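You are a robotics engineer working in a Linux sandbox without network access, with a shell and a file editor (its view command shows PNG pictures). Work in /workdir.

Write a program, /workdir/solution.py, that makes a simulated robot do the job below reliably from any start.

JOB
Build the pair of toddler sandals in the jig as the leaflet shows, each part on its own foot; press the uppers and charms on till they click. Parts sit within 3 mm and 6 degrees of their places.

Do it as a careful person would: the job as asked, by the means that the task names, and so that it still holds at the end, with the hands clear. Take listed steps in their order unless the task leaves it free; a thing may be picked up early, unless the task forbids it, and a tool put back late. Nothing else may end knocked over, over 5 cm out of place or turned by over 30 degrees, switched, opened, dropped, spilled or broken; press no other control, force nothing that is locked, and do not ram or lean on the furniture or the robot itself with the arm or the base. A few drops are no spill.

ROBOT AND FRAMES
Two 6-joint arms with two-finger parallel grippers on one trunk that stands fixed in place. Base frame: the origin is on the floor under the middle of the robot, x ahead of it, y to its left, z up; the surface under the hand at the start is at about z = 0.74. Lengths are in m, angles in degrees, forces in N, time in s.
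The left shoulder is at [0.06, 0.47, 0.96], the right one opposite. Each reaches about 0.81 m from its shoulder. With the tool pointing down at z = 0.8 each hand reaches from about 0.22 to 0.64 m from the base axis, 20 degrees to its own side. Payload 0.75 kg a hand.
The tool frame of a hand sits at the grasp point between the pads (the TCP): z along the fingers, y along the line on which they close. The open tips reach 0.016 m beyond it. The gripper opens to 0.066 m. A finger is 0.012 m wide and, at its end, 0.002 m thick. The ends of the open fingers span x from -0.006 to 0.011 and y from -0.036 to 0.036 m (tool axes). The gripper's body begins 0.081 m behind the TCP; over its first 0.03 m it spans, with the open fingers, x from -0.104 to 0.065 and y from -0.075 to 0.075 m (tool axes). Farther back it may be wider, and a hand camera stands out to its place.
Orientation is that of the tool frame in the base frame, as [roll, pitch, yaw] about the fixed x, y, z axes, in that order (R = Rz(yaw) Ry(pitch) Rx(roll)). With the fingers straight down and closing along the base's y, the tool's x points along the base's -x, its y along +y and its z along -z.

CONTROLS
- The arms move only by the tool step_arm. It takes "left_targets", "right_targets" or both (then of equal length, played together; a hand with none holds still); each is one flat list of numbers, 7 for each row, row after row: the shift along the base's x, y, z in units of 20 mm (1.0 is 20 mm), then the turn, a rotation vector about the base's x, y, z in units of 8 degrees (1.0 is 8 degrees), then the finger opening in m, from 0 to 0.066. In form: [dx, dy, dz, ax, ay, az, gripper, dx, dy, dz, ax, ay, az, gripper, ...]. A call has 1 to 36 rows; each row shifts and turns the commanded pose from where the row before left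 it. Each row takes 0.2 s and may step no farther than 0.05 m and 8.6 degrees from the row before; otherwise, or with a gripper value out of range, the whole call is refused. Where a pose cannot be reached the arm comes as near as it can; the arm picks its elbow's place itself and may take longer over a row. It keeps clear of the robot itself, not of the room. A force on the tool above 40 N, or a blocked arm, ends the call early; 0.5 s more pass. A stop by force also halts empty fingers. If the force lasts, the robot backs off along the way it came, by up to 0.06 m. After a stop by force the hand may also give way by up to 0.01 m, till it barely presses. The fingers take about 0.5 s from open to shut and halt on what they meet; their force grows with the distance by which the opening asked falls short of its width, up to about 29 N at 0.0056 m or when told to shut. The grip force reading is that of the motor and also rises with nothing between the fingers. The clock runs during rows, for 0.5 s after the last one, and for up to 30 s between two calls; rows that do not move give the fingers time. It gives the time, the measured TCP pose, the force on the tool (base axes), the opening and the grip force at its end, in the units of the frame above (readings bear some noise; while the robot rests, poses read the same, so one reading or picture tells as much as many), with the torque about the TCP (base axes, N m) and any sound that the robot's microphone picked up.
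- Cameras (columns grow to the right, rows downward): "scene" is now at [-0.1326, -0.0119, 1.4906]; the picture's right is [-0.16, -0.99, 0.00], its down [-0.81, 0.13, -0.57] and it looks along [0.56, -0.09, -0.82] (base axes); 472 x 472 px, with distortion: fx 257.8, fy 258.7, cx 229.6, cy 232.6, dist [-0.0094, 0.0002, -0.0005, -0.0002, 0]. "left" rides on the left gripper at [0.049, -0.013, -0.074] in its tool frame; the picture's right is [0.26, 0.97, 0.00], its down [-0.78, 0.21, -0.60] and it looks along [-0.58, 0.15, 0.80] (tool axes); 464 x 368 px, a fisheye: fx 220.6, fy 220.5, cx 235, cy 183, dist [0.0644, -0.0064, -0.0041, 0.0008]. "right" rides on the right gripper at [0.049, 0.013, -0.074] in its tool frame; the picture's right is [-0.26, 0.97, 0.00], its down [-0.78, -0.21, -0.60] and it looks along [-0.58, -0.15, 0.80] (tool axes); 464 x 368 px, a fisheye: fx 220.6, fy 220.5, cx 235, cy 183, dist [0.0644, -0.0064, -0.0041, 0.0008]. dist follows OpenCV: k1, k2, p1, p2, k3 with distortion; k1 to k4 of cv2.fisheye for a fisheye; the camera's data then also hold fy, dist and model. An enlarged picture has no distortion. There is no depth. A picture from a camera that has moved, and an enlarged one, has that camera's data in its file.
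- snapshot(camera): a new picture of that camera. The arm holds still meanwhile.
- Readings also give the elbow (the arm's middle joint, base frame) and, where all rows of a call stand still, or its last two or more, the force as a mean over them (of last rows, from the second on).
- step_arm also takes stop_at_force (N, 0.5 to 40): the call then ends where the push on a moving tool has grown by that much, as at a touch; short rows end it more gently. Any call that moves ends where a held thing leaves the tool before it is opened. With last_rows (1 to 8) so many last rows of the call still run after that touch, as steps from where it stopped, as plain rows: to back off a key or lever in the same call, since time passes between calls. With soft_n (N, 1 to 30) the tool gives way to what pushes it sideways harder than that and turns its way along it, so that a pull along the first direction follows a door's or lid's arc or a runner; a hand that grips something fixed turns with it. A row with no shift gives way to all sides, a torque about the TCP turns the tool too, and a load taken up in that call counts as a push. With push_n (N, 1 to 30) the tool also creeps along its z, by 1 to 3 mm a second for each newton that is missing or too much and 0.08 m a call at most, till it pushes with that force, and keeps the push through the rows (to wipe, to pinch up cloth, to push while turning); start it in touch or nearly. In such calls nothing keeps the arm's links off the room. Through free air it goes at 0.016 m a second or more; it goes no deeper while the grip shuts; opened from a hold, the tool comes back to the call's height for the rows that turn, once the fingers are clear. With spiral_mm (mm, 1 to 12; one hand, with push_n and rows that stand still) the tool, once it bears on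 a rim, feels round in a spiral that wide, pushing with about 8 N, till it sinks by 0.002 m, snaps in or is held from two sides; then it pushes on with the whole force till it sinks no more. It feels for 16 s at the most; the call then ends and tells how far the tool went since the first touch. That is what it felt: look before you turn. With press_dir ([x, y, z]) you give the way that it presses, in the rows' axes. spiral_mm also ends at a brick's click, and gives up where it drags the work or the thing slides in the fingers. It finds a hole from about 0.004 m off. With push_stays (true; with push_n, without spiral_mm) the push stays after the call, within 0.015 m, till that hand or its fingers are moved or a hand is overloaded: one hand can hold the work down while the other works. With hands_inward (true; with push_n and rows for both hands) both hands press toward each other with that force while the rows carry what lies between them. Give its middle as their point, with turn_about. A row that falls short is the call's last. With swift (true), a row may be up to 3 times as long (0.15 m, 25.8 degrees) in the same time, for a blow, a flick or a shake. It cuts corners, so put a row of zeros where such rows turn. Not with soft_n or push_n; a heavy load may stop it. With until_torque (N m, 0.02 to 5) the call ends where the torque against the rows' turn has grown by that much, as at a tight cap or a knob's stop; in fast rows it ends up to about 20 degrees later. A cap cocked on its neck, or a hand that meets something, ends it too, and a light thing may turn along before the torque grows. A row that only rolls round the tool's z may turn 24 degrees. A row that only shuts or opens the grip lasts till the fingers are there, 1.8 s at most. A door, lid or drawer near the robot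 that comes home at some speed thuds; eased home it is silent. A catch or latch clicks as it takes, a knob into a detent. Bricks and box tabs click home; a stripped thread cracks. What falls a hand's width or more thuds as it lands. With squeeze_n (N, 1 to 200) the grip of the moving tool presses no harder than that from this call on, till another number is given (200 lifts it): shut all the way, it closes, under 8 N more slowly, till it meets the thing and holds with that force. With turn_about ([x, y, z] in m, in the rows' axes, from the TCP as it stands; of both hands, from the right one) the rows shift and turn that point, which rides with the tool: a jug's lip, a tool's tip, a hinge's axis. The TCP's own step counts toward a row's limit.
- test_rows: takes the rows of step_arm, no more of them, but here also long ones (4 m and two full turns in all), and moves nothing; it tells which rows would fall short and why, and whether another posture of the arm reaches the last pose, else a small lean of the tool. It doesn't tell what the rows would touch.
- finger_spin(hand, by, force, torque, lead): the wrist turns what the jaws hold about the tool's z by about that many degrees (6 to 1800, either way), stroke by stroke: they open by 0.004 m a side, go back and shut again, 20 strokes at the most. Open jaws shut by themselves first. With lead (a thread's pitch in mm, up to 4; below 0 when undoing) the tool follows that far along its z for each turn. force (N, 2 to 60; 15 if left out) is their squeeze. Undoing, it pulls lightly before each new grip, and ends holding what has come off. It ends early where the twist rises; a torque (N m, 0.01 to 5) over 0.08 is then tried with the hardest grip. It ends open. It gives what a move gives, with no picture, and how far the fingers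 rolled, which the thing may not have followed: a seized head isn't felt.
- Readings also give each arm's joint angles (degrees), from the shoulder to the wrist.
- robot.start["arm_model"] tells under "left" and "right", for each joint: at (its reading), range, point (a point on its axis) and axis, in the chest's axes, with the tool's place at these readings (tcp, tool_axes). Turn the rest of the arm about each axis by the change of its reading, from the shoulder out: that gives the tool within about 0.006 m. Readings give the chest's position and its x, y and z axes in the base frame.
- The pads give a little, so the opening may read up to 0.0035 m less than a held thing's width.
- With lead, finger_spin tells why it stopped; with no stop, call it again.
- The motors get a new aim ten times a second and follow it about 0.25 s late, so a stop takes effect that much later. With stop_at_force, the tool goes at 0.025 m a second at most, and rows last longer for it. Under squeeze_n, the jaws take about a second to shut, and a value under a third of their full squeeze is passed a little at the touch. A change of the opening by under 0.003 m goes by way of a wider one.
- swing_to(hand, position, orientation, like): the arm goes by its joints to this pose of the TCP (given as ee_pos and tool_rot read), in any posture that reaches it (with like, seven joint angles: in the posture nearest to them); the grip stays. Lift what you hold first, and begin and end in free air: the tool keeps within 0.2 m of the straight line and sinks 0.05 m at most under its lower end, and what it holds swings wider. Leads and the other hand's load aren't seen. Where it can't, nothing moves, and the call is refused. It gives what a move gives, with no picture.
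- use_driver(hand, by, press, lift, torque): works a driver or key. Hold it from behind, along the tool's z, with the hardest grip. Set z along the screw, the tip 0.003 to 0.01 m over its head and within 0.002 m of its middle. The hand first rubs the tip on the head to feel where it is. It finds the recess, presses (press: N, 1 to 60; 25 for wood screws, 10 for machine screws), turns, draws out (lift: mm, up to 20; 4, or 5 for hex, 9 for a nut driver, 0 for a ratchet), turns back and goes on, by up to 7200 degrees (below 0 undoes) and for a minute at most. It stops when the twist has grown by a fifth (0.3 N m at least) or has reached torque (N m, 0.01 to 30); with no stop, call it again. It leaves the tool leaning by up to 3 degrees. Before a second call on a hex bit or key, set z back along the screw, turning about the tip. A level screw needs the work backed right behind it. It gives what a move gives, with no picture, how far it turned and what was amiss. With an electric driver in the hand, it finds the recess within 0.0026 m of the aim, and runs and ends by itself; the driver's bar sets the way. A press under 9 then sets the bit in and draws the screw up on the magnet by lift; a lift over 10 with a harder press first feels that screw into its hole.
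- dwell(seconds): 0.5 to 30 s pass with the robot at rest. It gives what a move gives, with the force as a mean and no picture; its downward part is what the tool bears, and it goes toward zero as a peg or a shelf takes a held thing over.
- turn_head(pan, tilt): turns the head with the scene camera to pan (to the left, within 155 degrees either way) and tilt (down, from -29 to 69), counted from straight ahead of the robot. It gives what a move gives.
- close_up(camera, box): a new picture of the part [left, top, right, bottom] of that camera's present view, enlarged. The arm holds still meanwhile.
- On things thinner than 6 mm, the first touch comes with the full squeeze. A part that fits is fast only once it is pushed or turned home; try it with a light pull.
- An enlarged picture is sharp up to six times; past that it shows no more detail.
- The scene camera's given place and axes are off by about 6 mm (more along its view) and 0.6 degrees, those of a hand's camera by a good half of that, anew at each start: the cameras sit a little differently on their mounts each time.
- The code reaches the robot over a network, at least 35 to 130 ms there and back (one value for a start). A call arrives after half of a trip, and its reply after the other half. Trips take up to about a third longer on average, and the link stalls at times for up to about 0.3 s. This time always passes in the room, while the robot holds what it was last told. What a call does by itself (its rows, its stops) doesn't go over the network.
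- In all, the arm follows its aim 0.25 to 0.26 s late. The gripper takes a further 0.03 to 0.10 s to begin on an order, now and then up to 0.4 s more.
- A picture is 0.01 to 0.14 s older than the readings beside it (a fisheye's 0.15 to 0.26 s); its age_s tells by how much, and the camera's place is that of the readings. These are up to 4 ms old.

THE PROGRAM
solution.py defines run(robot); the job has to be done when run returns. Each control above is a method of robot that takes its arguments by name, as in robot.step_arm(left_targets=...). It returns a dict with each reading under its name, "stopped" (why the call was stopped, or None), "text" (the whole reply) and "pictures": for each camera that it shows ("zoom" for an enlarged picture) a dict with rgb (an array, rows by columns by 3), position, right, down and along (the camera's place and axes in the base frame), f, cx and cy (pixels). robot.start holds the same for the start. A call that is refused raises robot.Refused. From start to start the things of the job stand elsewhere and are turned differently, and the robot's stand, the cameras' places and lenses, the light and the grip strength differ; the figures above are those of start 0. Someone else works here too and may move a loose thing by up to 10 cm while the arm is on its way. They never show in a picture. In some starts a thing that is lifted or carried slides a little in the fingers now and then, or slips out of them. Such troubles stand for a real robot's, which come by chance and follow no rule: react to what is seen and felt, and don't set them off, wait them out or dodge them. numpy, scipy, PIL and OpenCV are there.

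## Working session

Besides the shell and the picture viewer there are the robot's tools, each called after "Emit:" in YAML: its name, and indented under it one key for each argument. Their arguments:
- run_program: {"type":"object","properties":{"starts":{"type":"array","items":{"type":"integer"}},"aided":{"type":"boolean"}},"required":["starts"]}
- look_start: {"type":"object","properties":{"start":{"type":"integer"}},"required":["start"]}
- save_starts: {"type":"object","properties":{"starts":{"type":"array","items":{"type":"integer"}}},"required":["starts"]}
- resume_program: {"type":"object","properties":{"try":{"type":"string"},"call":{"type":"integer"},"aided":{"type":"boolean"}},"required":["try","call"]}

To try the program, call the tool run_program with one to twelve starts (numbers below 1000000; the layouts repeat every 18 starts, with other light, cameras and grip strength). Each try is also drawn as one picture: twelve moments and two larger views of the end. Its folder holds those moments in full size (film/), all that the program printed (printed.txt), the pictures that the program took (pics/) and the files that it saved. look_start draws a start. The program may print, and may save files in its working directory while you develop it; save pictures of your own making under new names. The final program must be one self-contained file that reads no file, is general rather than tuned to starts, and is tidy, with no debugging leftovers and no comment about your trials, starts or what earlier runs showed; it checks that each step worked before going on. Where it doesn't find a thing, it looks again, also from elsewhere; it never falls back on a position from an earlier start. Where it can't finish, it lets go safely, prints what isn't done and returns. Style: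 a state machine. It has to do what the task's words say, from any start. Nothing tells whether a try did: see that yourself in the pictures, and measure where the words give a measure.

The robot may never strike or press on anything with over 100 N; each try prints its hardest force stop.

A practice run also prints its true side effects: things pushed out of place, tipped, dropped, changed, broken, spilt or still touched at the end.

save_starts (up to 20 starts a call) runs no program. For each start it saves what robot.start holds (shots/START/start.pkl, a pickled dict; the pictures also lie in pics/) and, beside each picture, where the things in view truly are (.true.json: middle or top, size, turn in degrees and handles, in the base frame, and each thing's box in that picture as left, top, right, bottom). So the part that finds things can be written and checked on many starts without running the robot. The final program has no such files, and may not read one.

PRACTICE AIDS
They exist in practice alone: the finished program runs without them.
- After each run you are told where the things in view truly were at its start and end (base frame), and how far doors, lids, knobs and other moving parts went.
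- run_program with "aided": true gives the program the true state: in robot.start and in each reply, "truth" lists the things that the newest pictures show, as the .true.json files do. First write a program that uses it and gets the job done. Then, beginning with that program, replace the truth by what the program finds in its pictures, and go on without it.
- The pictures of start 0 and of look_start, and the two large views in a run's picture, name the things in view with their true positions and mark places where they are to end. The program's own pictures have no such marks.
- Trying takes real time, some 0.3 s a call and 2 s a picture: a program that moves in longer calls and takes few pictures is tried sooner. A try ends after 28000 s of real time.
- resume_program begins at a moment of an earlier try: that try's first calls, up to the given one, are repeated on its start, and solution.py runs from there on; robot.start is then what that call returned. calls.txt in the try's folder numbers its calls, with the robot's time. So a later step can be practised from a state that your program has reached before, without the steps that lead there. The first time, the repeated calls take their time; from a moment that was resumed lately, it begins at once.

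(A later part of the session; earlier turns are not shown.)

```bash
cd /workdir; cat src/45_find.py src/50_kinematics.py src/60_bench.py
```

```text
# ---------------------------------------------------------------- finding things

TABLE = 0.74
# the colour of each kind of thing, and the turn after which it looks the same again
KINDS = {'jig': ('grey', 360), 'toe cap': ('navy', 360), 'heel cup': ('navy', 360), 'strap': ('orange', 360),
         'footbed': ('teal', 360), 'outsole': ('brown', 360), 'midsole': ('white', 360),
         'ball cushion': ('yellow', 180), 'heel cushion': ('purple', 180),
         'clover': ('green', 90), 'star': ('yellow', 72), 'flower': ('pink', 60), 'heart': ('red', 360)}
SOLES, CUSHIONS = ('outsole', 'midsole', 'footbed'), ('ball cushion', 'heel cushion')
UPPERS = ('toe cap', 'heel cup', 'strap')


def feet_of(kind):
    return 'LR' if kind in SOLES + UPPERS else 'L'


def stencil(picture, eye, mesh, T, shrink):
    """The mesh's colours as a shrunk picture would show them (-1: uncovered), and the patch's top left pixel."""
    points, colours = mesh.cloud(mesh.radius / 45)
    points = apply(inverse(eye @ picture.mount) @ T, points)
    order = np.argsort(-np.einsum('ij,ij->i', points, points))
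    pixels = np.round((picture.project(points[order]) + 0.5) / shrink - 0.5).astype(int)
    corner = pixels.min(0) - 4
    x, y = (pixels - corner).T
    patch = np.full((y.max() + 5, x.max() + 5), -1, np.int8)
    patch[y, x] = colours[order]
    return patch, corner


def outline_mask(picture, eye, bodies, grow):
    """The pixels that some bodies cover, grown by a few."""
    mask = np.zeros(picture.size[::-1], np.uint8)
    for body in bodies:
        points = apply(body.in_camera(picture, eye), body.mesh.vertices)
        pixels = np.round(picture.project(points)).astype(np.int32)
        for face in body.mesh.faces[picture.shows(pixels, -300)[body.mesh.faces].all(1) & (points[body.mesh.faces, 2] > 0.005).all(1)]:
            cv2.fillConvexPoly(mask, pixels[face], 1)
    return cv2.dilate(mask, np.ones((2 * grow + 1,) * 2, np.uint8)) > 0


def lying(mesh, xy, R, floor=TABLE):
    """The pose of a mesh that rests on a level floor, turned by R, with its middle above xy."""
    middle = R @ mesh.middle
    return pose((xy[0] - middle[0], xy[1] - middle[1], floor - (mesh.vertices @ R[2]).min()), R)


def rough_matches(picture, eye, kind, mesh, poses, span):
    """Slides each pose of a mesh by up to `span` to where its colours match best; gives (score, pose), best first."""
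    spot = apply(poses[0], mesh.middle)
    sharpness = picture.sharpness(eye, spot)
    shrink = max(1.0, sharpness * mesh.radius / 32)
    reach = int(sharpness * span / shrink) + 1
    pad = 200
    maps = {c: np.pad(cv2.resize(np.float32(picture.colour_map(c)), None, fx=1 / shrink, fy=1 / shrink, interpolation=cv2.INTER_AREA), pad)
            for c in np.unique(mesh.colours) if c}
    main = COLOUR[KINDS[kind][0]]
    found = []
    for T in poses:
        patch, corner = stencil(picture, eye, mesh, T, shrink)
        low, high = corner + pad - reach, corner + pad + reach + patch.shape[::-1]
        if (low < 0).any() or (high > maps[main].shape[::-1]).any():
            continue
        covered = cv2.morphologyEx((patch >= 0).astype(np.uint8), cv2.MORPH_CLOSE, np.ones((2, 2), np.uint8))
        rim = cv2.dilate(covered, np.ones((7, 7), np.uint8)) > covered
        score = sum(cv2.matchTemplate(image[low[1]:high[1], low[0]:high[0]],
                                      np.float32((patch == c) - (c == main) * 1.5 * rim), cv2.TM_CCORR)
                    for c, image in maps.items()) / (patch > 0).sum()
        _, best, _, at = cv2.minMaxLoc(score)
        middle = apply(T, mesh.middle)
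        moved = picture.ground(eye, picture.where(eye, middle) + (np.array(at) - reach) * shrink, middle[2])
        found.append((best, shifted(T, moved - middle)))
    return sorted(found, key=lambda match: -match[0])


def identify(picture, eye, kind, foot, xy, span, others=(), floor=TABLE, lies=(np.eye(3),)):
    """The body of this kind and foot that best fits the picture near xy; its `score` tells how well."""
    mesh, period = mesh_for(kind, foot), KINDS[kind][1]
    poses = [lying(mesh, xy, turn('z', yaw) @ lie, floor) for lie in lies for yaw in np.arange(0, period, 12)]
    tried = []
    for rough, T in rough_matches(picture, eye, kind, mesh, poses, span):
        if len(tried) == (4 if kind in UPPERS + ('jig',) else 2) or rough < max([0.2] + [0.7 * b.rough for b in tried]):
            break
        if all(np.degrees(np.linalg.norm(untwist(inverse(b.T) @ T)[3:])) > 25 for b in tried):
            body = Body(mesh, T, flat_doubt(T, 4, 30 if kind in CUSHIONS else 10, z=8 if kind == 'jig' else 0.02))
            step = max(1.0, picture.sharpness(eye, T[:3, 3]) * MM)
            fit([picture], eye, None, [body, *others], (6 * step, 4 * step, 3, 2.5), spacing=3 if mesh.radius < 0.05 else 5)
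            body.kind, body.foot, body.rough, body.score = kind, foot, rough, body.support + 0.3 * rough
            tried.append(body)
    return max(tried, key=lambda b: b.score, default=None)


def flat_doubt(T, xy, yaw, z=0.02, tilt=0.02):
    """Covariance of a pose that can slide and turn on a level surface."""
    R = block_diag(T[:3, :3].T, T[:3, :3].T)
    return R @ np.diag(spread(xy, z, tilt, yaw) ** 2) @ R.T


def blobs(mask, least):
    """The innermost pixel of each patch of a mask that has at least so many pixels, largest first."""
    count, labels, stats, _ = cv2.connectedComponentsWithStats(mask.astype(np.uint8))
    depth = cv2.GaussianBlur(mask.astype(np.float32), (0, 0), 6)
    order = [k for k in np.argsort(-stats[:, 4]) if k and stats[k, 4] >= least]
    return [np.unravel_index((depth * (labels == k)).argmax(), mask.shape)[::-1] for k in order]


def largest(mask):
    contours, _ = cv2.findContours(mask.astype(np.uint8), cv2.RETR_EXTERNAL, cv2.CHAIN_APPROX_NONE)
    return max(contours, key=cv2.contourArea)[:, 0] if contours else None


def find_furniture(picture, eye):
    """The corners of the table's top, and the two lower corners of the leaflet (None where it isn't seen)."""
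    cell = 0.004
    grid = np.stack([*np.meshgrid(np.arange(0.05, 1.15, cell), np.arange(-1.0, 1.0, cell), indexing='ij')], -1)
    pixels = picture.where(eye, np.dstack([grid, np.full(grid.shape[:2], TABLE)]))
    hsv = cv2.cvtColor(picture.sample(pixels), cv2.COLOR_RGB2HSV)
    wood = (likeness(hsv, COLOUR['wood']) > 0.4) & picture.shows(pixels)
    top = largest(cv2.morphologyEx(wood.astype(np.uint8), cv2.MORPH_OPEN, np.ones((3, 3), np.uint8)))
    if top is None:
        return None, None
    corners = cv2.boxPoints(cv2.minAreaRect(top))
    inside = cv2.fillConvexPoly(np.zeros(wood.shape, np.uint8), np.round(corners).astype(np.int32), 1) > 0
    paper = largest(cv2.morphologyEx(((hsv[..., 1] < 0.2) & (hsv[..., 2] > 0.45) & inside).astype(np.uint8), cv2.MORPH_CLOSE, np.ones((2, 2), np.uint8)))
    table = grid[0, 0] + corners[:, ::-1].astype(float) * cell
    if paper is None:
        return table, None
    sheet = cv2.fillPoly(np.zeros(wood.shape, np.uint8), [paper], 1)
    sheet = cv2.morphologyEx(cv2.morphologyEx(sheet, cv2.MORPH_CLOSE, np.ones((1, 25), np.uint8)), cv2.MORPH_OPEN, np.ones((3, 45), np.uint8))
    points = grid[sheet > 0]
    if not len(points):
        return table, None
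    return table, np.array([points[(points @ (-2, side)).argmax()] for side in (1, -1)])


def refind_held(pictures, eye, body, others):
    """Finds a part that has slid between the fingers."""
    reach = min(body.mesh.radius / 3, 0.012)
    tries = [Body(body.mesh, pose((x * reach, 0, z * reach)) @ body.prior, 4 * body.doubt, carried=True)
             for x in (-1, -0.5, 0, 0.5, 1) for z in (0, 0.5)]
    for trial in tries:
        fit(pictures[:1], eye, None, [trial, *(b for b in others if b.carried)], (10, 6, 4, 2.5), spacing=6)
    best = max(tries, key=lambda trial: trial.support)
    if best.support > body.support + 0.1:
        body.T = body.prior = best.T


# ---------------------------------------------------------------- kinematics
# Joint angles are in degrees: waist, shoulder, elbow, forearm roll, wrist pitch, wrist roll.

SIDES = {'left': 1, 'right': -1}
UPPER_ARM, FOREARM, HAND, CRANK = 0.30594, 0.300, 0.1998, 11.31
SHOULDER = np.array([0.06, 0.47, 0.96])


def tool_at(side, q):
    waist = turn('z', -side * q[0])
    forearm = waist @ turn('y', q[1] + q[2])
    R = forearm @ turn('z', -side * q[3]) @ turn('y', q[4]) @ turn('z', -side * q[5])
    upper_arm = waist @ turn('y', q[1] + CRANK)
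    return pose(SHOULDER * (1, side, 1) + UPPER_ARM * upper_arm[:, 2] + FOREARM * forearm[:, 2] + HAND * R[:, 2], R)


def joints_at(side, T):
    """Joint angles for one tool pose or an array of them; not a number where a pose is out of reach."""
    R = T[..., :3, :3]
    x, y, z = np.moveaxis(T[..., :3, 3] - HAND * R[..., 2] - SHOULDER * (1, side, 1), -1, 0)
    cosine = (x * x + y * y + z * z - UPPER_ARM ** 2 - FOREARM ** 2) / (2 * UPPER_ARM * FOREARM)
    bend = np.arccos(np.where(np.abs(cosine) <= 1, cosine, np.nan))
    waist = np.arctan2(y, x)
    lean = np.arctan2(np.hypot(x, y), z) - np.arctan2(FOREARM * np.sin(bend), UPPER_ARM + FOREARM * np.cos(bend))
    cw, sw, cp, sp = (f(a)[..., None] for a in (waist, lean + bend) for f in (np.cos, np.sin))
    ahead, across = cw * R[..., 0, :] + sw * R[..., 1, :], cw * R[..., 1, :] - sw * R[..., 0, :]
    under, along = cp * ahead - sp * R[..., 2, :], sp * ahead + cp * R[..., 2, :]
    q = [-side * waist, lean, bend, -side * np.arctan2(across[..., 2], under[..., 2]),
         np.arccos(np.clip(along[..., 2], -1, 1)), -side * np.arctan2(along[..., 1], -along[..., 0])]
    return np.degrees(np.stack(q, -1)) + (0, -CRANK, CRANK, 0, 0, 0)


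def levers(q):
    """The pull of gravity on each joint, about 1 at its greatest."""
    s1, s2, s3, s4 = np.sin(np.radians([q[1] + CRANK, q[1] + q[2], q[3], q[4]]))
    c2, c3, c4 = np.cos(np.radians([q[1] + q[2], q[3], q[4]]))
    elbow = 0.88 * s2 + 0.12 * (s2 * c4 + c2 * s4 * c3)
    return np.array([0, 0.62 * s1 + 0.38 * elbow, elbow, -s2 * s4 * s3, s2 * c4 * c3 + c2 * s4, 0])


def jacobian(side, q):
    """Shift (m) and turn (rad) of the tool, in the base's axes, for a degree of each joint."""
    T = tool_at(side, q)
    columns = []
    for step in np.eye(6) * 0.01:
        moved = tool_at(side, q + step)
        columns.append(np.r_[moved[:3, 3] - T[:3, 3], untwist(moved @ inverse(T))[3:]] / 0.01)
    return np.array(columns).T


# ---------------------------------------------------------------- the bench and what lies on it

# the leaflet's steps in their order, and its charms: the foot and the upper that each one goes on
STEPS = ('outsole', 'midsole', 'ball cushion', 'heel cushion', 'footbed', 'toe cap', 'heel cup', 'strap')
CHARM_PLACES = {'clover': ('L', 'toe cap'), 'star': ('L', 'strap'), 'flower': ('R', 'toe cap'), 'heart': ('R', 'strap')}
SEARCH_ORDER = (('grey', ('jig',)), ('navy', ('toe cap', 'heel cup')), ('orange', ('strap',)), ('teal', ('footbed',)),
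                ('cyan', UPPERS), ('brown', ('outsole',)), ('white', ('midsole',)), ('yellow', ('ball cushion', 'star')),
                ('purple', ('heel cushion',)), ('green', ('clover',)), ('pink', ('flower',)), ('red', ('heart',)))


class Part:
    """A thing of the job. T is its pose in the room, or None while that is not known."""

    def __init__(self, kind, foot):
        self.kind, self.foot = kind, foot
        self.shape = (kind, foot if foot in feet_of(kind) else 'L')
        self.mesh = mesh_for(*self.shape)
        self.name = kind if kind == 'jig' else {'L': 'left ', 'R': 'right '}[foot] + kind
        self.T, self.state = None, 'loose'
        self.seen, self.support = 0, 0.0
        self.examined, self.tries = False, 0

    def middle(self):
        return apply(self.T, self.mesh.middle)

    def doubt(self, in_focus):
        """How far a new picture may correct its pose."""
        if self.kind == 'jig':
            return None
        yaw = np.degrees(1 / (self.mesh.radius / MM))
        if self.state == 'placed':
            return flat_doubt(self.T, 1.5, 2 * yaw, 1.5, yaw) if in_focus else flat_doubt(self.T, 0.4, 0.4 * yaw)
        return flat_doubt(self.T, 3, 3 * yaw) if in_focus else flat_doubt(self.T, 1, yaw)


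class Bench:
    """The table as the scene camera shows it."""

    def __init__(self, robot):
        self.robot = robot
        self.jig = Part('jig', 'L')
        self.parts = [Part(kind, foot) for kind in STEPS for foot in 'LR']
        self.parts += [Part(kind, foot) for kind, (foot, _) in CHARM_PLACES.items()]
        self.table = self.leaflet = None

    def part(self, kind, foot):
        return next(p for p in self.parts if (p.kind, p.foot) == (kind, foot))

    def known(self):
        return [p for p in [self.jig] + self.parts if p.T is not None and p.state != 'held']

    def furniture(self):
        """Outlines and heights of the robot's own stand and of the leaflet."""
        blocks = [(np.array([(-0.1, -1), (0.18, -1), (0.18, 1), (-0.1, 1)]), 0.83)]
        blocks += [(oval((SHOULDER[0], SHOULDER[1] * side), 0.11), 1.05) for side in SIDES.values()]
        if self.leaflet is not None:
            a, b = self.leaflet
            along = (a - b) / np.linalg.norm(a - b)
            back = np.array([along[1], -along[0]])
            a, b = a + 0.012 * along - 0.008 * back, b - 0.012 * along - 0.008 * back
            blocks.append((np.array([a, b, b + 0.17 * back, a + 0.17 * back]), TABLE + 0.33))
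        return blocks

    def seat(self, part):
        """Where a part belongs, given where the things that bear it are."""
        if part.kind in CHARMS:
            upper = self.part(CHARM_PLACES[part.kind][1], part.foot)
            return upper.T @ pose(UP * S[upper.kind + ' stud'][2] * MM)
        mirror = np.array([1 if part.foot == 'L' else -1, 1, 1]) * MM
        if part.kind == 'outsole':
            _, _, thick, foot_x, foot_y, _ = S['jig']
            return self.jig.T @ pose(mirror * (-foot_x, foot_y, thick))
        xy = {'ball cushion': S['ball hole'], 'heel cushion': S['heel hole'], 'toe cap': S['toe cap stud'],
              'strap': S['strap stud'], 'heel cup': pegs()[2].mean(0)}.get(part.kind, (0, 0))
        sole = 'footbed' if part.kind in UPPERS else 'outsole' if part.kind == 'midsole' else 'midsole'
        return self.part(sole, part.foot).T @ pose(mirror * (*xy[:2], 0 if part.kind in CUSHIONS else THICK))

    def seats(self, part):
        """All poses at which a part may be let go over its seat. A cushion falls the rest of the way into its hole."""
        fall = 5.4 * MM if part.kind in CUSHIONS else 0
        return np.array([self.seat(part) @ flat(0, 0, fall, yaw) for yaw in range(0, 360, KINDS[part.kind][1])])

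    def seat_near(self, part, T):
        return min((self.seat(part) @ flat(0, 0, 0, yaw) for yaw in range(0, 360, KINDS[part.kind][1])), key=lambda seat: gap(seat, T)[1])

    def overview(self, pan, tilt):
        """Turns the head and finds the table and the leaflet."""
        self.robot.turn_head(pan=pan, tilt=tilt)
        self.view = Picture(self.robot.snapshot(camera='scene')['pictures']['scene'])
        self.eye, self.view.mount = self.view.stated, np.eye(4)
        self.table, self.leaflet = find_furniture(self.view, self.eye)

    def zoom(self, point, half):
        """An enlarged picture of what lies within `half` of a point."""
        side = half * self.view.sharpness(self.eye, point)
        centre = np.clip(self.view.where(self.eye, point), side, self.view.size - side)
        reply = self.robot.close_up(camera='scene', box=np.r_[centre - side, centre + side].tolist())
        picture = Picture(reply['pictures']['zoom'], self.view.gain)
        picture.mount = inverse(self.view.stated) @ picture.stated
        return picture

    def on_table(self, picture):
        """The pixels that show the table's top or what lies on it, without the leaflet."""
        pixels = np.mgrid[:picture.size[1], :picture.size[0]][::-1].transpose(1, 2, 0)
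        xy = picture.ground(self.eye, pixels[::4, ::4], TABLE + 0.005)[..., :2]
        inside = depth_inside(self.table, xy) > 0.008
        if self.leaflet is not None:
            inside &= depth_inside(np.r_[self.leaflet, self.leaflet[::-1] * 2 - self.eye[:2, 3]], xy) < -0.015
        return cv2.resize(inside.astype(np.uint8), tuple(picture.size), interpolation=cv2.INTER_NEAREST) > 0

    def tiles(self):
        along = np.linspace(self.table[:, 1].min() + 0.17, self.table[:, 1].max() - 0.17, 4)
        return [(self.table[:, 0].mean() - 0.06, y, TABLE) for y in along]

    def search(self, wanted, spots):
        """Looks for some parts round some spots of the table; gives the pictures in which it found them."""
        for part in wanted:
            part.T, part.examined = None, False
        tiles = [self.zoom(np.array(spot), 0.26) for spot in spots]
        bodies = [Body(p.mesh, p.T, mute=True) for p in self.known()]
        free = [self.on_table(tile) & ~outline_mask(tile, self.eye, bodies, 2) for tile in tiles]
        sightings, pictures = [], []
        for colour, kinds in SEARCH_ORDER:
            parts = [p for p in wanted if p.kind in kinds]
            shapes = list(dict.fromkeys(p.shape for p in parts))
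            for tile, spot, unexplained in zip(tiles, spots, free):
                mask = tile.colour_map(COLOUR[colour]) > 0.5
                for _ in range(6):
                    if sum(any(seen[s].score > 0.75 for s in shapes if s in seen) for seen in sightings) >= len(parts):
                        break
                    radius = min(p.mesh.radius for p in parts)
                    scale = radius * tile.sharpness(self.eye, spot)
                    found = blobs(mask & unexplained, 0.12 * scale ** 2)
                    if not found:
                        break
                    mask &= cv2.circle(np.ones(mask.shape, np.uint8), tuple(map(int, found[0])), int(scale / 2), 0, -1) > 0
                    point = tile.ground(self.eye, found[0], TABLE + parts[0].mesh.middle[2])
                    picture = self.zoom(point, max(0.15, 1.5 * radius))
                    matches = self.matches(picture, shapes, point, 0.01 + 0.7 * radius, bodies)
                    if matches:
                        best = max(matches.values(), key=lambda body: body.score)
                        bodies.append(Body(best.mesh, best.T, mute=True))
                        sightings.append(matches)
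                        pictures.append(picture)
                        for other, pixels in zip(tiles, free):
                            pixels &= ~outline_mask(other, self.eye, [best], 3)
        scores = np.array([[seen[p.shape].score if p.shape in seen else 0 for seen in sightings] for p in wanted])
        for i, j in zip(*linear_sum_assignment(scores, maximize=True)):
            if scores[i, j]:
                wanted[i].T = sightings[j][wanted[i].shape].T
        self.sightings = sightings  #LOG
        return pictures

    def matches(self, picture, shapes, point, span, bodies):
        """Those of some shapes that fit the picture near a point, other than where something known lies."""
        near = [b for b in bodies if np.linalg.norm(b.middle() - point) < b.mesh.radius + 2 * span + 0.06]
        found = {shape: identify(picture, self.eye, *shape, point[:2], span, near) for shape in shapes}
        return {shape: body for shape, body in found.items() if body and body.score > 0.5
                and all(np.linalg.norm(body.middle() - b.middle()) > 0.4 * min(b.mesh.radius, body.mesh.radius) for b in near)}

    def calibrate(self, pictures, reaches):
        """Sets the scene camera so that the parts, whose sizes are known, all lie on the table."""
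        parts = self.known()
        poses = [flat(*p.T[:2, 3], TABLE, yaw_of(p.T)) for p in parts]
        bodies = [Body(p.mesh, T, flat_doubt(T, 20, 3)) for p, T in zip(parts, poses)]
        self.eye, _ = fit(pictures, self.eye, spread(4, 6, 0.6, 0.6), bodies, reaches, spacing=6)
        for part, body in zip(parts, bodies):
            part.T = body.T
        self.table, self.leaflet = find_furniture(self.view, self.eye)
        return bodies

    def survey(self):
        self.overview(0, 52)
        pictures = self.search([self.jig], self.tiles()[1:3])
        self.calibrate(pictures, (12, 8, 5, 3, 2.5))
        pictures = self.search(self.parts, self.tiles())
        self.calibrate(pictures[::2], (4, 3, 2.5, 2.5))
        return pictures
```

```bash
cd /workdir; cat src/70_arm.py
```

```text
# ---------------------------------------------------------------- one arm

WIDEST = 0.066
SAG = np.array([0, 1.6, 0.64, 0.5, 0.45, 0])  # degrees by which gravity pulls each joint off its command
FRICTION = np.array([0.33, 0.42, 0.37, 0.1, 0.07, 0.15])  # degrees by which each joint trails its command
SHOULDER_FRICTION = 0.38  # what the shoulder's load adds to that
STIFFNESS = np.array([200, 270, 230, 60, 120, 25])  # N m to the radian
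# what the readings don't tell: the joints' zeros, the arm's stand, the tool's seat and an error that varies with posture
DRIFT = spread(0.9, 0.9, 0.25, 0.25)
UNKNOWNS = np.r_[np.full(6, 1.2), spread(6, 3, 0.15, 0.15), spread(1, 1, 0.3, 0.3), DRIFT]


def read_pose(reply, hand):
    return pose(reply[hand + '_ee_pos'], Rotation.from_euler('xyz', reply[hand + '_tool_rot'], degrees=True).as_matrix())


def blend(A, B, share):
    step = Rotation.from_matrix(A[:3, :3].T @ B[:3, :3]).as_rotvec()
    return pose(A[:3, 3] + share * (B[:3, 3] - A[:3, 3]), A[:3, :3] @ cv2.Rodrigues(share * step)[0])


def gap(A, B):
    """Distance (m) and angle (degrees) between two poses."""
    d = untwist(inverse(A) @ B)
    return np.linalg.norm(d[:3]), np.degrees(np.linalg.norm(d[3:]))


class Mishap(Exception):
    """A move ended early: the hand met something or lost its load."""


class Arm:
    """Moves a hand to true poses. Each picture of its camera teaches it how far its readings are off."""

    def __init__(self, robot, hand):
        self.robot, self.hand, self.side = robot, hand, SIDES[hand]
        self.clicks = 0
        self.take(robot.start)
        self.opening = WIDEST
        self.command = read_pose(robot.start, hand)
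        self.gain = None
        self.stated_mount = inverse(self.command) @ Picture(robot.start['pictures'][hand]).stated
        self.mount = pose((0.0485, -0.0129 * self.side, -0.074), turn('z', 90 - 14.85 * self.side) @ turn('x', -36.65))
        self.errors, self.covariance, self.looked_at = np.zeros(24), np.diag(UNKNOWNS ** 2), self.q
        self.lag = np.zeros(6)
        self.held, self.hold, self.hold_doubt, self.parked = None, None, None, False

    def take(self, reply):
        self.reply = reply
        self.q = joints_at(self.side, read_pose(reply, self.hand))
        self.width = reply[self.hand + '_width']
        self.force = np.array(reply[self.hand + '_wrist_force'])
        self.clicks += any(sound in str(reply.get('heard')) for sound in ('snap', 'click'))
        return reply

    # -- where the tool truly is

    def _memory(self, q):
        return np.exp(-np.sum(((q - self.looked_at) / 35) ** 2))

    def true_at(self, q, errors=None):
        e = self.errors if errors is None else errors
        return twist(e[6:12]) @ tool_at(self.side, q + e[:6]) @ twist(e[12:18] + self._memory(q) * e[18:])

    def tool(self):
        return self.true_at(self.q)

    def joints_for(self, T):
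        """The readings at which the tool is truly at T."""
        e = self.errors
        q = self.looked_at
        for _ in range(3):
            q = joints_at(self.side, inverse(twist(e[6:12])) @ T @ inverse(twist(e[12:18] + self._memory(q) * e[18:]))) - e[:6]
        return q

    def expect(self):
        """Carries the estimate over to the present posture; gives the tool's pose, its slopes and its covariance."""
        keep = np.r_[np.ones(18), np.full(6, self._memory(self.q))]
        self.errors, self.looked_at = self.errors * keep, self.q
        self.covariance = self.covariance * np.outer(keep, keep)
        self.covariance[18:, 18:] += np.diag(DRIFT ** 2) * (1.1 - keep[-1] ** 2)
        T = self.tool()
        slopes = np.array([untwist(inverse(T) @ self.true_at(self.q, self.errors + 1e-5 * d)) / 1e-5 for d in np.eye(24)]).T
        return T, slopes, slopes @ self.covariance @ slopes.T

    def learn(self, expected, seen, covariance):
        T, slopes, before = expected
        gain = self.covariance @ slopes.T @ np.linalg.inv(before)
        self.errors = self.errors + gain @ untwist(inverse(T) @ seen)
        self.covariance = self.covariance - gain @ (before - covariance) @ gain.T
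        self.errors[18:] += untwist(inverse(self.tool()) @ seen)

    # -- its camera

    def snapshot(self):
        time.sleep(0.5)  # a picture is older than the readings
        data = self.robot.snapshot(camera=self.hand)['pictures'][self.hand]
        if self.gain is None:
            self.gain = wood_gain(data['rgb'])
        picture = Picture(data, self.gain)
        picture.mount = self.mount
        self.q = joints_at(self.side, picture.stated @ inverse(self.stated_mount))
        MOVES.append(dict(hand=self.hand, late=self.q))  #LOG
        return picture

    def zoom(self, view, eye, point, half):
        """An enlarged picture of what lies within `half` of a point, taken where `view` was."""
        side = min(half * view.sharpness(eye, point), view.size[1] / 2 - 1)
        centre = np.clip(view.where(eye, point), side, view.size - side)
        reply = self.robot.close_up(camera=self.hand, box=np.r_[centre - side, centre + side].tolist())
        picture = Picture(reply['pictures']['zoom'], view.gain)
        picture.mount = self.mount @ inverse(view.stated) @ picture.stated
        return picture

    def fingers(self):
        return Body(fingers_mesh(self.width), np.eye(4), carried=True, mute=True)

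    def calibrate(self):
        """Finds how the camera sits on the hand, from the fingers at two openings."""
        camera, doubt = self.mount, np.diag(spread(3, 3, 0.3, 0.3) ** 2)
        for opening in (WIDEST, 0.012):
            self.grip(opening)
            picture = self.snapshot()
            picture.mount = np.eye(4)
            fingers = Body(fingers_mesh(self.width), np.eye(4))
            camera, doubt = fit([picture], camera, doubt, [fingers], (16, 10, 6, 4, 2.5), spacing=3)
            print('calibrate', self.hand, self.width, fingers.support, untwist(inverse(self.mount) @ camera) * [1e3, 1e3, 1e3, 57.3, 57.3, 57.3])  #LOG
        self.mount = camera

    # -- moving

    def swing(self, T):
        """Goes to a pose by the robot's own means, which also sets the command to a known value."""
        angles = Rotation.from_matrix(T[:3, :3]).as_euler('xyz', degrees=True)
        self.take(self.robot.swing_to(hand=self.hand, position=T[:3, 3].tolist(), orientation=angles.tolist(),
                                      like=np.insert(joints_at(self.side, T), 2, 0).tolist()))
        self.command = T

    def send(self, commands, swift=False, **options):
        """Steps the command through some poses."""
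        if not np.isfinite(commands).all():
            raise Mishap('a pose is out of reach')
        rows, scale = [], 3 if swift else 1
        for T in commands:
            distance, angle = gap(self.command, T)
            n = int(max(distance / 0.048, angle / 8.3) / scale) + 1
            spin = np.degrees(Rotation.from_matrix(T[:3, :3] @ self.command[:3, :3].T).as_rotvec())
            rows += [np.r_[(T[:3, 3] - self.command[:3, 3]) / 0.02 / n, spin / 8 / n, self.opening]] * n
            self.command = T
        if swift:
            options['swift'] = True
        for first in range(0, len(rows), 36):
            self.take(self.robot.step_arm(**{self.hand + '_targets': np.ravel(rows[first:first + 36]).tolist()}, **options))
            if self.reply['stopped']:
                self.command = tool_at(self.side, self.command_for(self.q, 0))
                raise Mishap(self.reply['stopped'])

    def command_for(self, q, way):
        """The command that brings the joints to q when they get there in the given directions."""
        pull = levers(q)
        friction = FRICTION + SHOULDER_FRICTION * np.abs(pull) * (np.arange(6) == 1)
        return q - SAG * pull + way * friction + self.lag

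    def follow(self, path, swift=False):
        """Goes through some sets of joint readings, and ends on a command that lets no joint creep on."""
        ways = np.clip(np.diff([self.q, *path], axis=0) / 0.03, -1, 1)
        start = self.q  #LOG
        commands = [tool_at(self.side, self.command_for(q, way)) for q, way in zip(path, ways)]
        self.send(commands + commands[-1:] * 3 + [tool_at(self.side, self.command_for(path[-1], 0))], swift)
        MOVES.append(dict(hand=self.hand, start=start, path=np.array(path), ways=ways, end=self.q, force=self.force, lag=self.lag, t=self.reply['time']))  #LOG

    def line(self, T, step=0.012):
        """Takes the tool straight to a pose, slowing down at the end."""
        start = self.tool()
        distance, angle = gap(start, T)
        n = int(max(distance / step, angle / 6)) + 2
        shares = np.linspace(0, 1, n + 1)[1:]
        self.follow([self.joints_for(blend(start, T, s)) for s in (shares + np.sin(shares * np.pi / 2)) / 2])

    def miss(self, T):
        """How far the tool is off a pose; height counts half, and a degree counts as a millimetre."""
        tool = self.tool()
        return np.linalg.norm(np.r_[(T - tool)[:3, 3] * (1, 1, 0.5), gap(T, tool)[1] * MM])

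    def settle(self, T, tolerance, step=0.012):
        """Goes to a pose in free air, and corrects what the joints' friction leaves of the way."""
        self.line(T, step)
        misses = [self.miss(T) / MM]  #LOG
        for _ in range(4):
            if self.miss(T) < tolerance:
                break
            self.lag = np.clip(self.lag + 0.4 * (self.joints_for(T) - self.q), -0.25, 0.25)
            self.line(T)
            misses.append(self.miss(T) / MM)  #LOG
        print('      settle', np.array(misses))  #LOG

    def bearing(self, q, force, way=None):
        """The command at which the tool bears straight down with about this force on what it touches at the readings q."""
        torque = np.degrees(jacobian(self.side, q)[2]) * -force
        way = np.clip(torque, -1, 1) if way is None else way
        return tool_at(self.side, self.command_for(q, way) + np.degrees(torque / STIFFNESS))

    def press(self, q, force):
        T = self.bearing(q, force)
        self.send([blend(self.command, T, 0.5), T, T])

    def rub(self, start, shifts, force):
        """Draws the tool through some shifts from a pose, bearing on what it touches."""
        path = [self.q] + [self.joints_for(shifted(start, shift)) for shift in shifts]
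        self.send([self.bearing(q, force, np.clip((q - before) / 0.03, -1, 1)) for before, q in zip(path, path[1:])])

    def wiggle(self, centre, radius, force):
        """Feels round a pose in a spiral, out and in again."""
        t = np.linspace(0, 1, 34)
        self.rub(centre, (radius * np.sin(np.pi * t) * np.array([np.cos(7 * np.pi * t), np.sin(7 * np.pi * t), 0 * t])).T, force)

    def grip(self, opening):
        self.opening = float(np.clip(opening, 0, WIDEST))
        self.send([self.command])
```

```bash
cd /workdir; cat src/80_plan.py
```

```text
# ---------------------------------------------------------------- room for the hand

def box_points(x, y, z, spacing):
    """Points (m) on the faces of a box given in mm."""
    grid = np.stack(np.meshgrid(*[np.linspace(a, b, int((b - a) / spacing) + 2) for a, b in (x, y, z)], indexing='ij'), -1)
    outer = np.ones(grid.shape[:3], bool)
    outer[1:-1, 1:-1, 1:-1] = False
    return grid[outer] * MM


# the gripper's rail, camera, bracket and wrist in the tool's axes
HAND_BODY = np.concatenate([box_points((-24, 22), (-75, 75), (-111, -80), 10), box_points((20, 66), (-32, 32), (-100, -60), 10),
                            box_points((-104, -24), (-30, 30), (-150, -106), 10), box_points((-35, 35), (-35, 35), (-235, -111), 20)])


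def finger_points():
    """Points on the edges of one shut finger, closest at its tip."""
    sections = finger_sections(0)[0]
    back = np.r_[0:14:1.5, 14:40:2.5, 40:97:5]
    rings = np.array([[np.interp(back, sections[0, 0, 2] - sections[:, 0, 2], sections[:, k, i]) for i in range(3)] for k in range(4)])
    return np.concatenate([subdivide(corners, 6) for corners in rings.transpose(2, 0, 1)]) * MM


FINGER = finger_points()


def fingers_at(opening):
    one = FINGER + (0, opening / 2, 0)
    return np.r_[one, one * (1, -1, 1)]


class Terrain:
    """The height of everything round the table, in cells of a millimetre, also grown by some margins."""

    CORNER, CELLS = np.array([-0.1, -1.0]), (1200, 2000)
    MARGINS = (1, 2, 3, 5)

    def __init__(self, bench, without=None):
        height = np.full(self.CELLS, TABLE, np.float32)
        for part in bench.known():
            if part is not without:
                points = apply(part.T, part.mesh.cloud(0.7 * MM)[0])
                np.maximum.at(height, self.cells(points), points[:, 2])
        for outline, top in bench.furniture():
            cv2.fillConvexPoly(height, np.array(self.cells(outline)[::-1], np.int32).T.copy(), top)
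        self.height = {r: cv2.dilate(height, cv2.getStructuringElement(cv2.MORPH_ELLIPSE, (2 * r + 1,) * 2)) for r in self.MARGINS}
        self.height[12] = cv2.dilate(height, np.ones((21, 21), np.uint8))

    def cells(self, points):
        index = np.clip(((points[..., :2] - self.CORNER) / MM).astype(int), 0, np.subtract(self.CELLS, 1))
        return index[..., 0], index[..., 1]

    def headroom(self, points, margin):
        return (points[..., 2] - self.height[margin][self.cells(points)]).min(-1)

    def finger_room(self, tool, opening):
        """The margin (mm) that the fingers keep at a pose and on their way straight down to it."""
        points = apply(tool, fingers_at(opening))
        return max([0] + [r for r in self.MARGINS if self.headroom(points, r) > 0.3 * MM])

    def body_room(self, side, tool):
        """How far the gripper's body and the forearm stay above things."""
        q = joints_at(side, tool)
        elbow = SHOULDER * (1, side, 1) + UPPER_ARM * (turn('z', -side * q[0]) @ turn('y', q[1] + CRANK))[:, 2]
        axis = np.linspace(tool[:3, 3] - HAND * tool[:3, 2], elbow, 12)[:-3]
        forearm = (axis[:, None] + ring(oval((0, 0), 0.04, n=8), -0.035)).reshape(-1, 3)
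        return self.headroom(np.r_[apply(tool, HAND_BODY), forearm], 12)


# ---------------------------------------------------------------- grasps

LEANS = (-30, -15, 0, 12, 22, 30, 36, 42)  # of the tool about its closing line; above zero the camera gets overhead
LOWEST = np.array([-168, -90, 27, -150, 14, -170])
HIGHEST = np.array([168, 67, 150, 150, 118, 170])


def pinch(middle, angle, lean, tip):
    """The tool's pose with its fingertips either side of a point, closing in some direction, their ends at a height."""
    R = turn('z', angle - 90) @ turn('y', 180 + lean)
    points = FINGER @ R.T
    points = points[points[:, 2] < points[:, 2].min() + 0.004]
    touch = points.mean(0) - R[:, 1] * (points.mean(0) @ R[:, 1])
    return pose((middle[0] - touch[0], middle[1] - touch[1], tip - points[:, 2].min()), R)


class Grasp:
    """The tool's pose in a part's axes, and the part's width between the fingers."""

    def __init__(self, T, width, cost=0.0):
        self.T, self.width, self.cost = T, width, cost

    def fouls(self, mesh):
        """Tells whether the fingers would meet the part anywhere but near their tips."""
        x, y, z = (apply(inverse(self.T), mesh.cloud(1.5 * MM)[0]) / MM).T
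        sections = np.reshape(S['finger'], (-1, 5))[::-1]
        back, front, inner, outer = (np.interp(z, sections[:, 0], column) for column in sections.T[1:])
        out = np.abs(y) - self.width / MM / 2
        return ((z < 16.5) & (x > back - 1) & (x < front + 1) & (out > inner + 0.8 - np.clip(4 - z, 0, 15) / 10) & (out < outer + 6)).any()


def span(points, through, angle, low, high):
    """The middle and the width of what two fingertips meet of some points along a line, between two heights."""
    R = turn('z', angle)[:2, :2]
    along, aside = ((points[:, :2] - through) @ R).T
    along = along[(np.abs(aside) < 0.005) & (points[:, 2] > low) & (points[:, 2] < high)]
    if not len(along):
        return through, 0.0
    return through + R[:, 0] * (along.max() + along.min()) / 2, along.max() - along.min()


def grip_lines(kind):
    """Lines along which the fingers may close: a point (mm), a direction, the tips' height (mm) and a cost."""
    if kind in SOLES:
        return [(-2, -19, 2, 1.5, 0), (-2, -13, 0, 1.5, 0.4), (-2, -27, 2, 1.5, 0.4), (-2, -37, 2, 1.5, 2), (-2, -58, 0, 1.5, 4)]
    if kind in CUSHIONS:  # near its long axis an oval tends to turn in the grip
        return [(0, 0, angle, 3.8, 0.6 * abs(np.sin(np.radians(angle)))) for angle in range(0, 180, 15)]
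    if kind in UPPERS:
        return [{'toe cap': (0, -6, 3, 2, 0), 'heel cup': (0, -2, 0, 6, 0), 'strap': (0, 0, -4, 2, 0)}[kind]]
    # a charm lies stillest between the fingers where it is narrowest
    mesh = mesh_for(kind, 'L')
    middle = mesh.middle[:2] * (kind == 'heart')
    angles = np.arange(0, 180, 6)
    widths = np.array([span(mesh.cloud(0.7 * MM)[0], middle, angle, 0, 1)[1] for angle in angles])
    return [(*(middle / MM), angle, 1.5, 1.5 * (width - widths.min()) / MM) for angle, width in zip(angles, widths)]


@lru_cache(maxsize=None)
def grasps_for(kind, foot):
    """An upper may also be taken with one finger higher than the other, which gives the arm more reach."""
    mesh, mirror = mesh_for(kind, foot), 1 if foot == 'L' else -1
    grasps, leans = [], (22, 28, 34) if kind in CUSHIONS else LEANS
    for roll in (0, -9, 9) if kind in UPPERS else (0,):
        rolled = pose(R=turn('y', roll))
        points = apply(rolled, mesh.cloud(0.7 * MM)[0])
        for x, y, angle, tip, cost in grip_lines(kind):
            tip = (tip + 0.5 * abs(roll)) * MM
            middle, width = span(points, np.array([x * mirror, y]) * MM, angle * mirror, tip, tip + 6 * MM)
            grasps += [Grasp(inverse(rolled) @ pinch(middle, angle * mirror + about, lean, tip), width,
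                             cost + 0.8 * abs(roll) + ((lean - 26) / 22) ** 2) for about in (0, 180) for lean in leans]
    return [grasp for grasp in grasps if grasp.width < WIDEST - 0.004 and not grasp.fouls(mesh)]


def strain(side, tools):
    """The cost of the arm's posture at some poses and just above them; infinite where it can't get there."""
    cost = 0
    for rise in (0, 0.06):
        raised = tools.copy()
        raised[..., 2, 3] += rise
        q = joints_at(side, raised)
        room = np.minimum(q - LOWEST, HIGHEST - q)
        cost = cost + np.where((room > 0).all(-1), (np.clip(1 - room / (15, 15, 25, 60, 20, 15), 0, 1) ** 2).sum(-1), np.inf)
    return cost


class Leg:
    """One carrying of a part: by which arm, in which grasp, with which openings and to where."""

    def __init__(self, arm, grasp, wide, ajar, goal, final):
        self.arm, self.grasp, self.wide, self.ajar, self.goal, self.final = arm, grasp, wide, ajar, goal, final


def clearance_cost(terrain, side, tool, width, slack):
    """The cost of a tight fit of the hand at a pose, and the best opening there."""
    body = terrain.body_room(side, tool)
    if not body > 0.006:
        return np.inf, 0
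    options = [(min(terrain.finger_room(tool, opening), (opening - width) / 2 / MM + slack), opening)
               for opening in np.minimum(width + np.array([5, 7, 10]) * MM, WIDEST)]
    room, opening = max(options)
    return (np.inf if room < 1 else 4 / room ** 2) + max(0, 1 - body / 0.025) * 2, opening


def resting_places(bench, terrain, part):
    """Poses on free table at which a part can be set down on its way."""
    grid = np.mgrid[0.25:0.62:0.015, -0.54:0.55:0.015].reshape(2, -1).T
    hull = cv2.convexHull(np.float32(part.mesh.vertices[:, :2]))[:, 0]
    outline = ring(cv2.approxPolyDP(hull, 0.001, True)[:, 0], 0) - part.mesh.middle * (1, 1, 0)
    outline = np.concatenate([subdivide(outline, 3) * k for k in (1, 0.6, 0.2)]) + UP * (TABLE + 0.001)
    places = []
    for yaw in np.arange(0, KINDS[part.kind][1], 20 if part.mesh.radius > 0.03 else 45):
        R = turn('z', yaw)
        points = outline @ R.T + ring(grid, 0)[:, None]
        free = grid[(terrain.headroom(points, 12) > 0) & (depth_inside(bench.table, points[..., :2]).min(1) > 0.02)]
        _, first = np.unique(np.round(free / np.where(np.abs(free[:, 1:]) < 0.25, 0.04, 0.1)), axis=0, return_index=True)
        places += [lying(part.mesh, xy, R) for xy in free[first]]
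    return np.array(places).reshape(-1, 4, 4)


class Route:
    """The cheapest way to bring a part to one of some poses, with rests on the table where one grasp won't do.

    Holds are pairs of an arm and a grasp. Room for the hand is checked only where a cheap route needs it."""

    REST = 6

    def __init__(self, bench, arms, part, held=None):
        """`held` is the hold in which the part is already, if it is in a hand."""
        self.bench, self.part = bench, part
        self.holds = [(arm, grasp) for arm in arms for grasp in grasps_for(*part.shape)] + [held] * bool(held)
        self.terrain = Terrain(bench, without=part)
        self.places = np.concatenate([[part.T], bench.seats(part)])
        self.ends = len(self.places)
        self.cost, self.openings, self.screened = self.price(self.places), {}, set()
        if held:
            self.cost[:-1, 0], self.cost[-1, 0] = np.inf, 0
            self.openings[len(self.holds) - 1, 0] = WIDEST

    def price(self, places):
        tools = np.array([grasp.T for _, grasp in self.holds])[:, None]
        sides = np.array([arm.side for arm, _ in self.holds])
        cost = np.zeros((len(tools), len(places)), np.float32)
        for chunk in np.array_split(np.arange(len(tools)), 1 + cost.size // 50000):
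            for side in np.unique(sides[chunk]):
                rows = chunk[sides[chunk] == side]
                cost[rows] = strain(side, places @ tools[rows])
        return cost + np.float32([[grasp.cost / 2 + 0.5] for _, grasp in self.holds])

    def check(self, hold, place):
        arm, grasp = self.holds[hold]
        if hold not in self.screened and place >= self.ends:
            self.screened.add(hold)
            points = apply(grasp.T, HAND_BODY[::7]) @ self.places[self.ends:, :3, :3].transpose(0, 2, 1) + self.places[self.ends:, None, :3, 3]
            self.cost[hold, self.ends:][self.terrain.headroom(points, 12) < 0.006] = np.inf
        extra, self.openings[hold, place] = clearance_cost(self.terrain, arm.side, self.places[place] @ grasp.T, grasp.width,
                                                           2 if 0 < place < self.ends else 0)
        self.cost[hold, place] += extra - 0.5

    def cheapest(self, most_rests):
        """The cost of the best route as far as it is known, and its steps as pairs of a hold and a place."""
        cost, ends = self.cost, self.ends
        to_go, onward = [cost[:, 1:ends].min(1)], []
        for _ in range(most_rests):
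            onward.append(cost[:, ends:] + to_go[-1][:, None])
            to_go.append((cost[:, ends:] + onward[-1].min(0)).min(1) + self.REST)
        totals = np.array(to_go) + cost[:, 0]
        rests, hold = np.unravel_index(totals.argmin(), totals.shape)
        steps = [(hold, 0)]
        for ahead in onward[:rests][::-1]:
            place = (cost[hold, ends:] + ahead.min(0)).argmin()
            steps += [(hold, ends + place), (ahead[:, place].argmin(), ends + place)]
            hold = steps[-1][0]
        return totals.min(), steps + [(hold, 1 + cost[hold, 1:ends].argmin())]

    def settle(self, most_rests):
        for attempt in range(400):
            total, steps = self.cheapest(most_rests)
            if not np.isfinite(total):
                break
            for step in steps:
                if step not in self.openings:
                    self.check(*step)
            checked = sum(self.cost[step] for step in steps) + self.REST * (len(steps) // 2 - 1)
            if checked < total + 0.02 * attempt + 0.01:
                return checked, steps
        return np.inf, None

    def first_leg(self):
        for step in zip(*np.nonzero(np.isfinite(self.cost))):
            if step[1] == 0 and step not in self.openings:
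                self.check(*step)
        best = self.settle(0)
        if best[0] > self.REST + 2:
            rests = resting_places(self.bench, self.terrain, self.part)
            self.places, self.cost = np.concatenate([self.places, rests]), np.c_[self.cost, self.price(rests)]
            for most_rests in (1, 2) if len(rests) else ():
                if best[0] > self.REST * most_rests + 2:
                    best = min(best, self.settle(most_rests), key=lambda route: route[0])
        total, steps = best
        if steps is None:
            return None
        (hold, _), (_, place) = steps[:2]
        leg = Leg(*self.holds[hold], self.openings[steps[0]], self.openings[steps[1]], self.places[place], place < self.ends)
        leg.total, leg.route = total, [(self.holds[h][0].hand, round(np.degrees(np.arcsin(self.holds[h][1].T[2, 0]))), round(float(self.cost[h, p]), 1), np.round(self.places[p][:2, 3], 2).tolist(), round(self.holds[h][1].width / MM)) for h, p in steps]  #LOG
        return leg


def plan_drag(bench, arms, part):
    """For a sole that no grasp reaches: an arm, the pose of its shut fingers on the sole, and a pull that brings it nearer."""
    terrain, others = Terrain(bench), Terrain(bench, without=part)
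    outline = apply(part.T, part.mesh.cloud(8 * MM)[0]) * (1, 1, 0) + UP * (TABLE + MM)
    spots = [(y, apply(part.T, np.array([0, y, THICK]) * MM)) for y in (62, 6, -10, -30, -72)]
    tools = np.array([pinch(spot, angle, lean, spot[2]) for _, spot in spots for angle in range(0, 360, 20) for lean in LEANS])
    off_middle = np.repeat([abs(y) / 60 for y, _ in spots], len(tools) // len(spots))
    options = []
    for arm in arms:
        inward = (SHOULDER * (1, arm.side, 1) - part.middle()) * (1, 1, 0)
        for veer in range(-60, 61, 20):
            for length in (0.04, 0.07, 0.1):
                pull = turn('z', veer) @ inward * length / np.linalg.norm(inward)
                swept = np.concatenate([outline + share * pull for share in (0.3, 0.6, 1)])
                if others.headroom(swept, 12) > 0 and depth_inside(bench.table, swept[:, :2]).min() > 0.01:
                    cost = strain(arm.side, tools) + strain(arm.side, pose(pull) @ tools) + off_middle - 40 * length * np.cos(np.radians(veer))
                    options += [(c, arm, tool, pull) for c, tool in zip(cost, tools) if np.isfinite(c)]
    for _, arm, tool, pull in sorted(options, key=lambda option: option[0]):
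        if (terrain.headroom(apply(tool, fingers_at(0)), 3) > -MM
                and all(terrain.body_room(arm.side, shifted(tool, share * pull)) > 0.008 for share in (0, 0.3, 0.6, 1))):
            return arm, tool, pull
    return None
```

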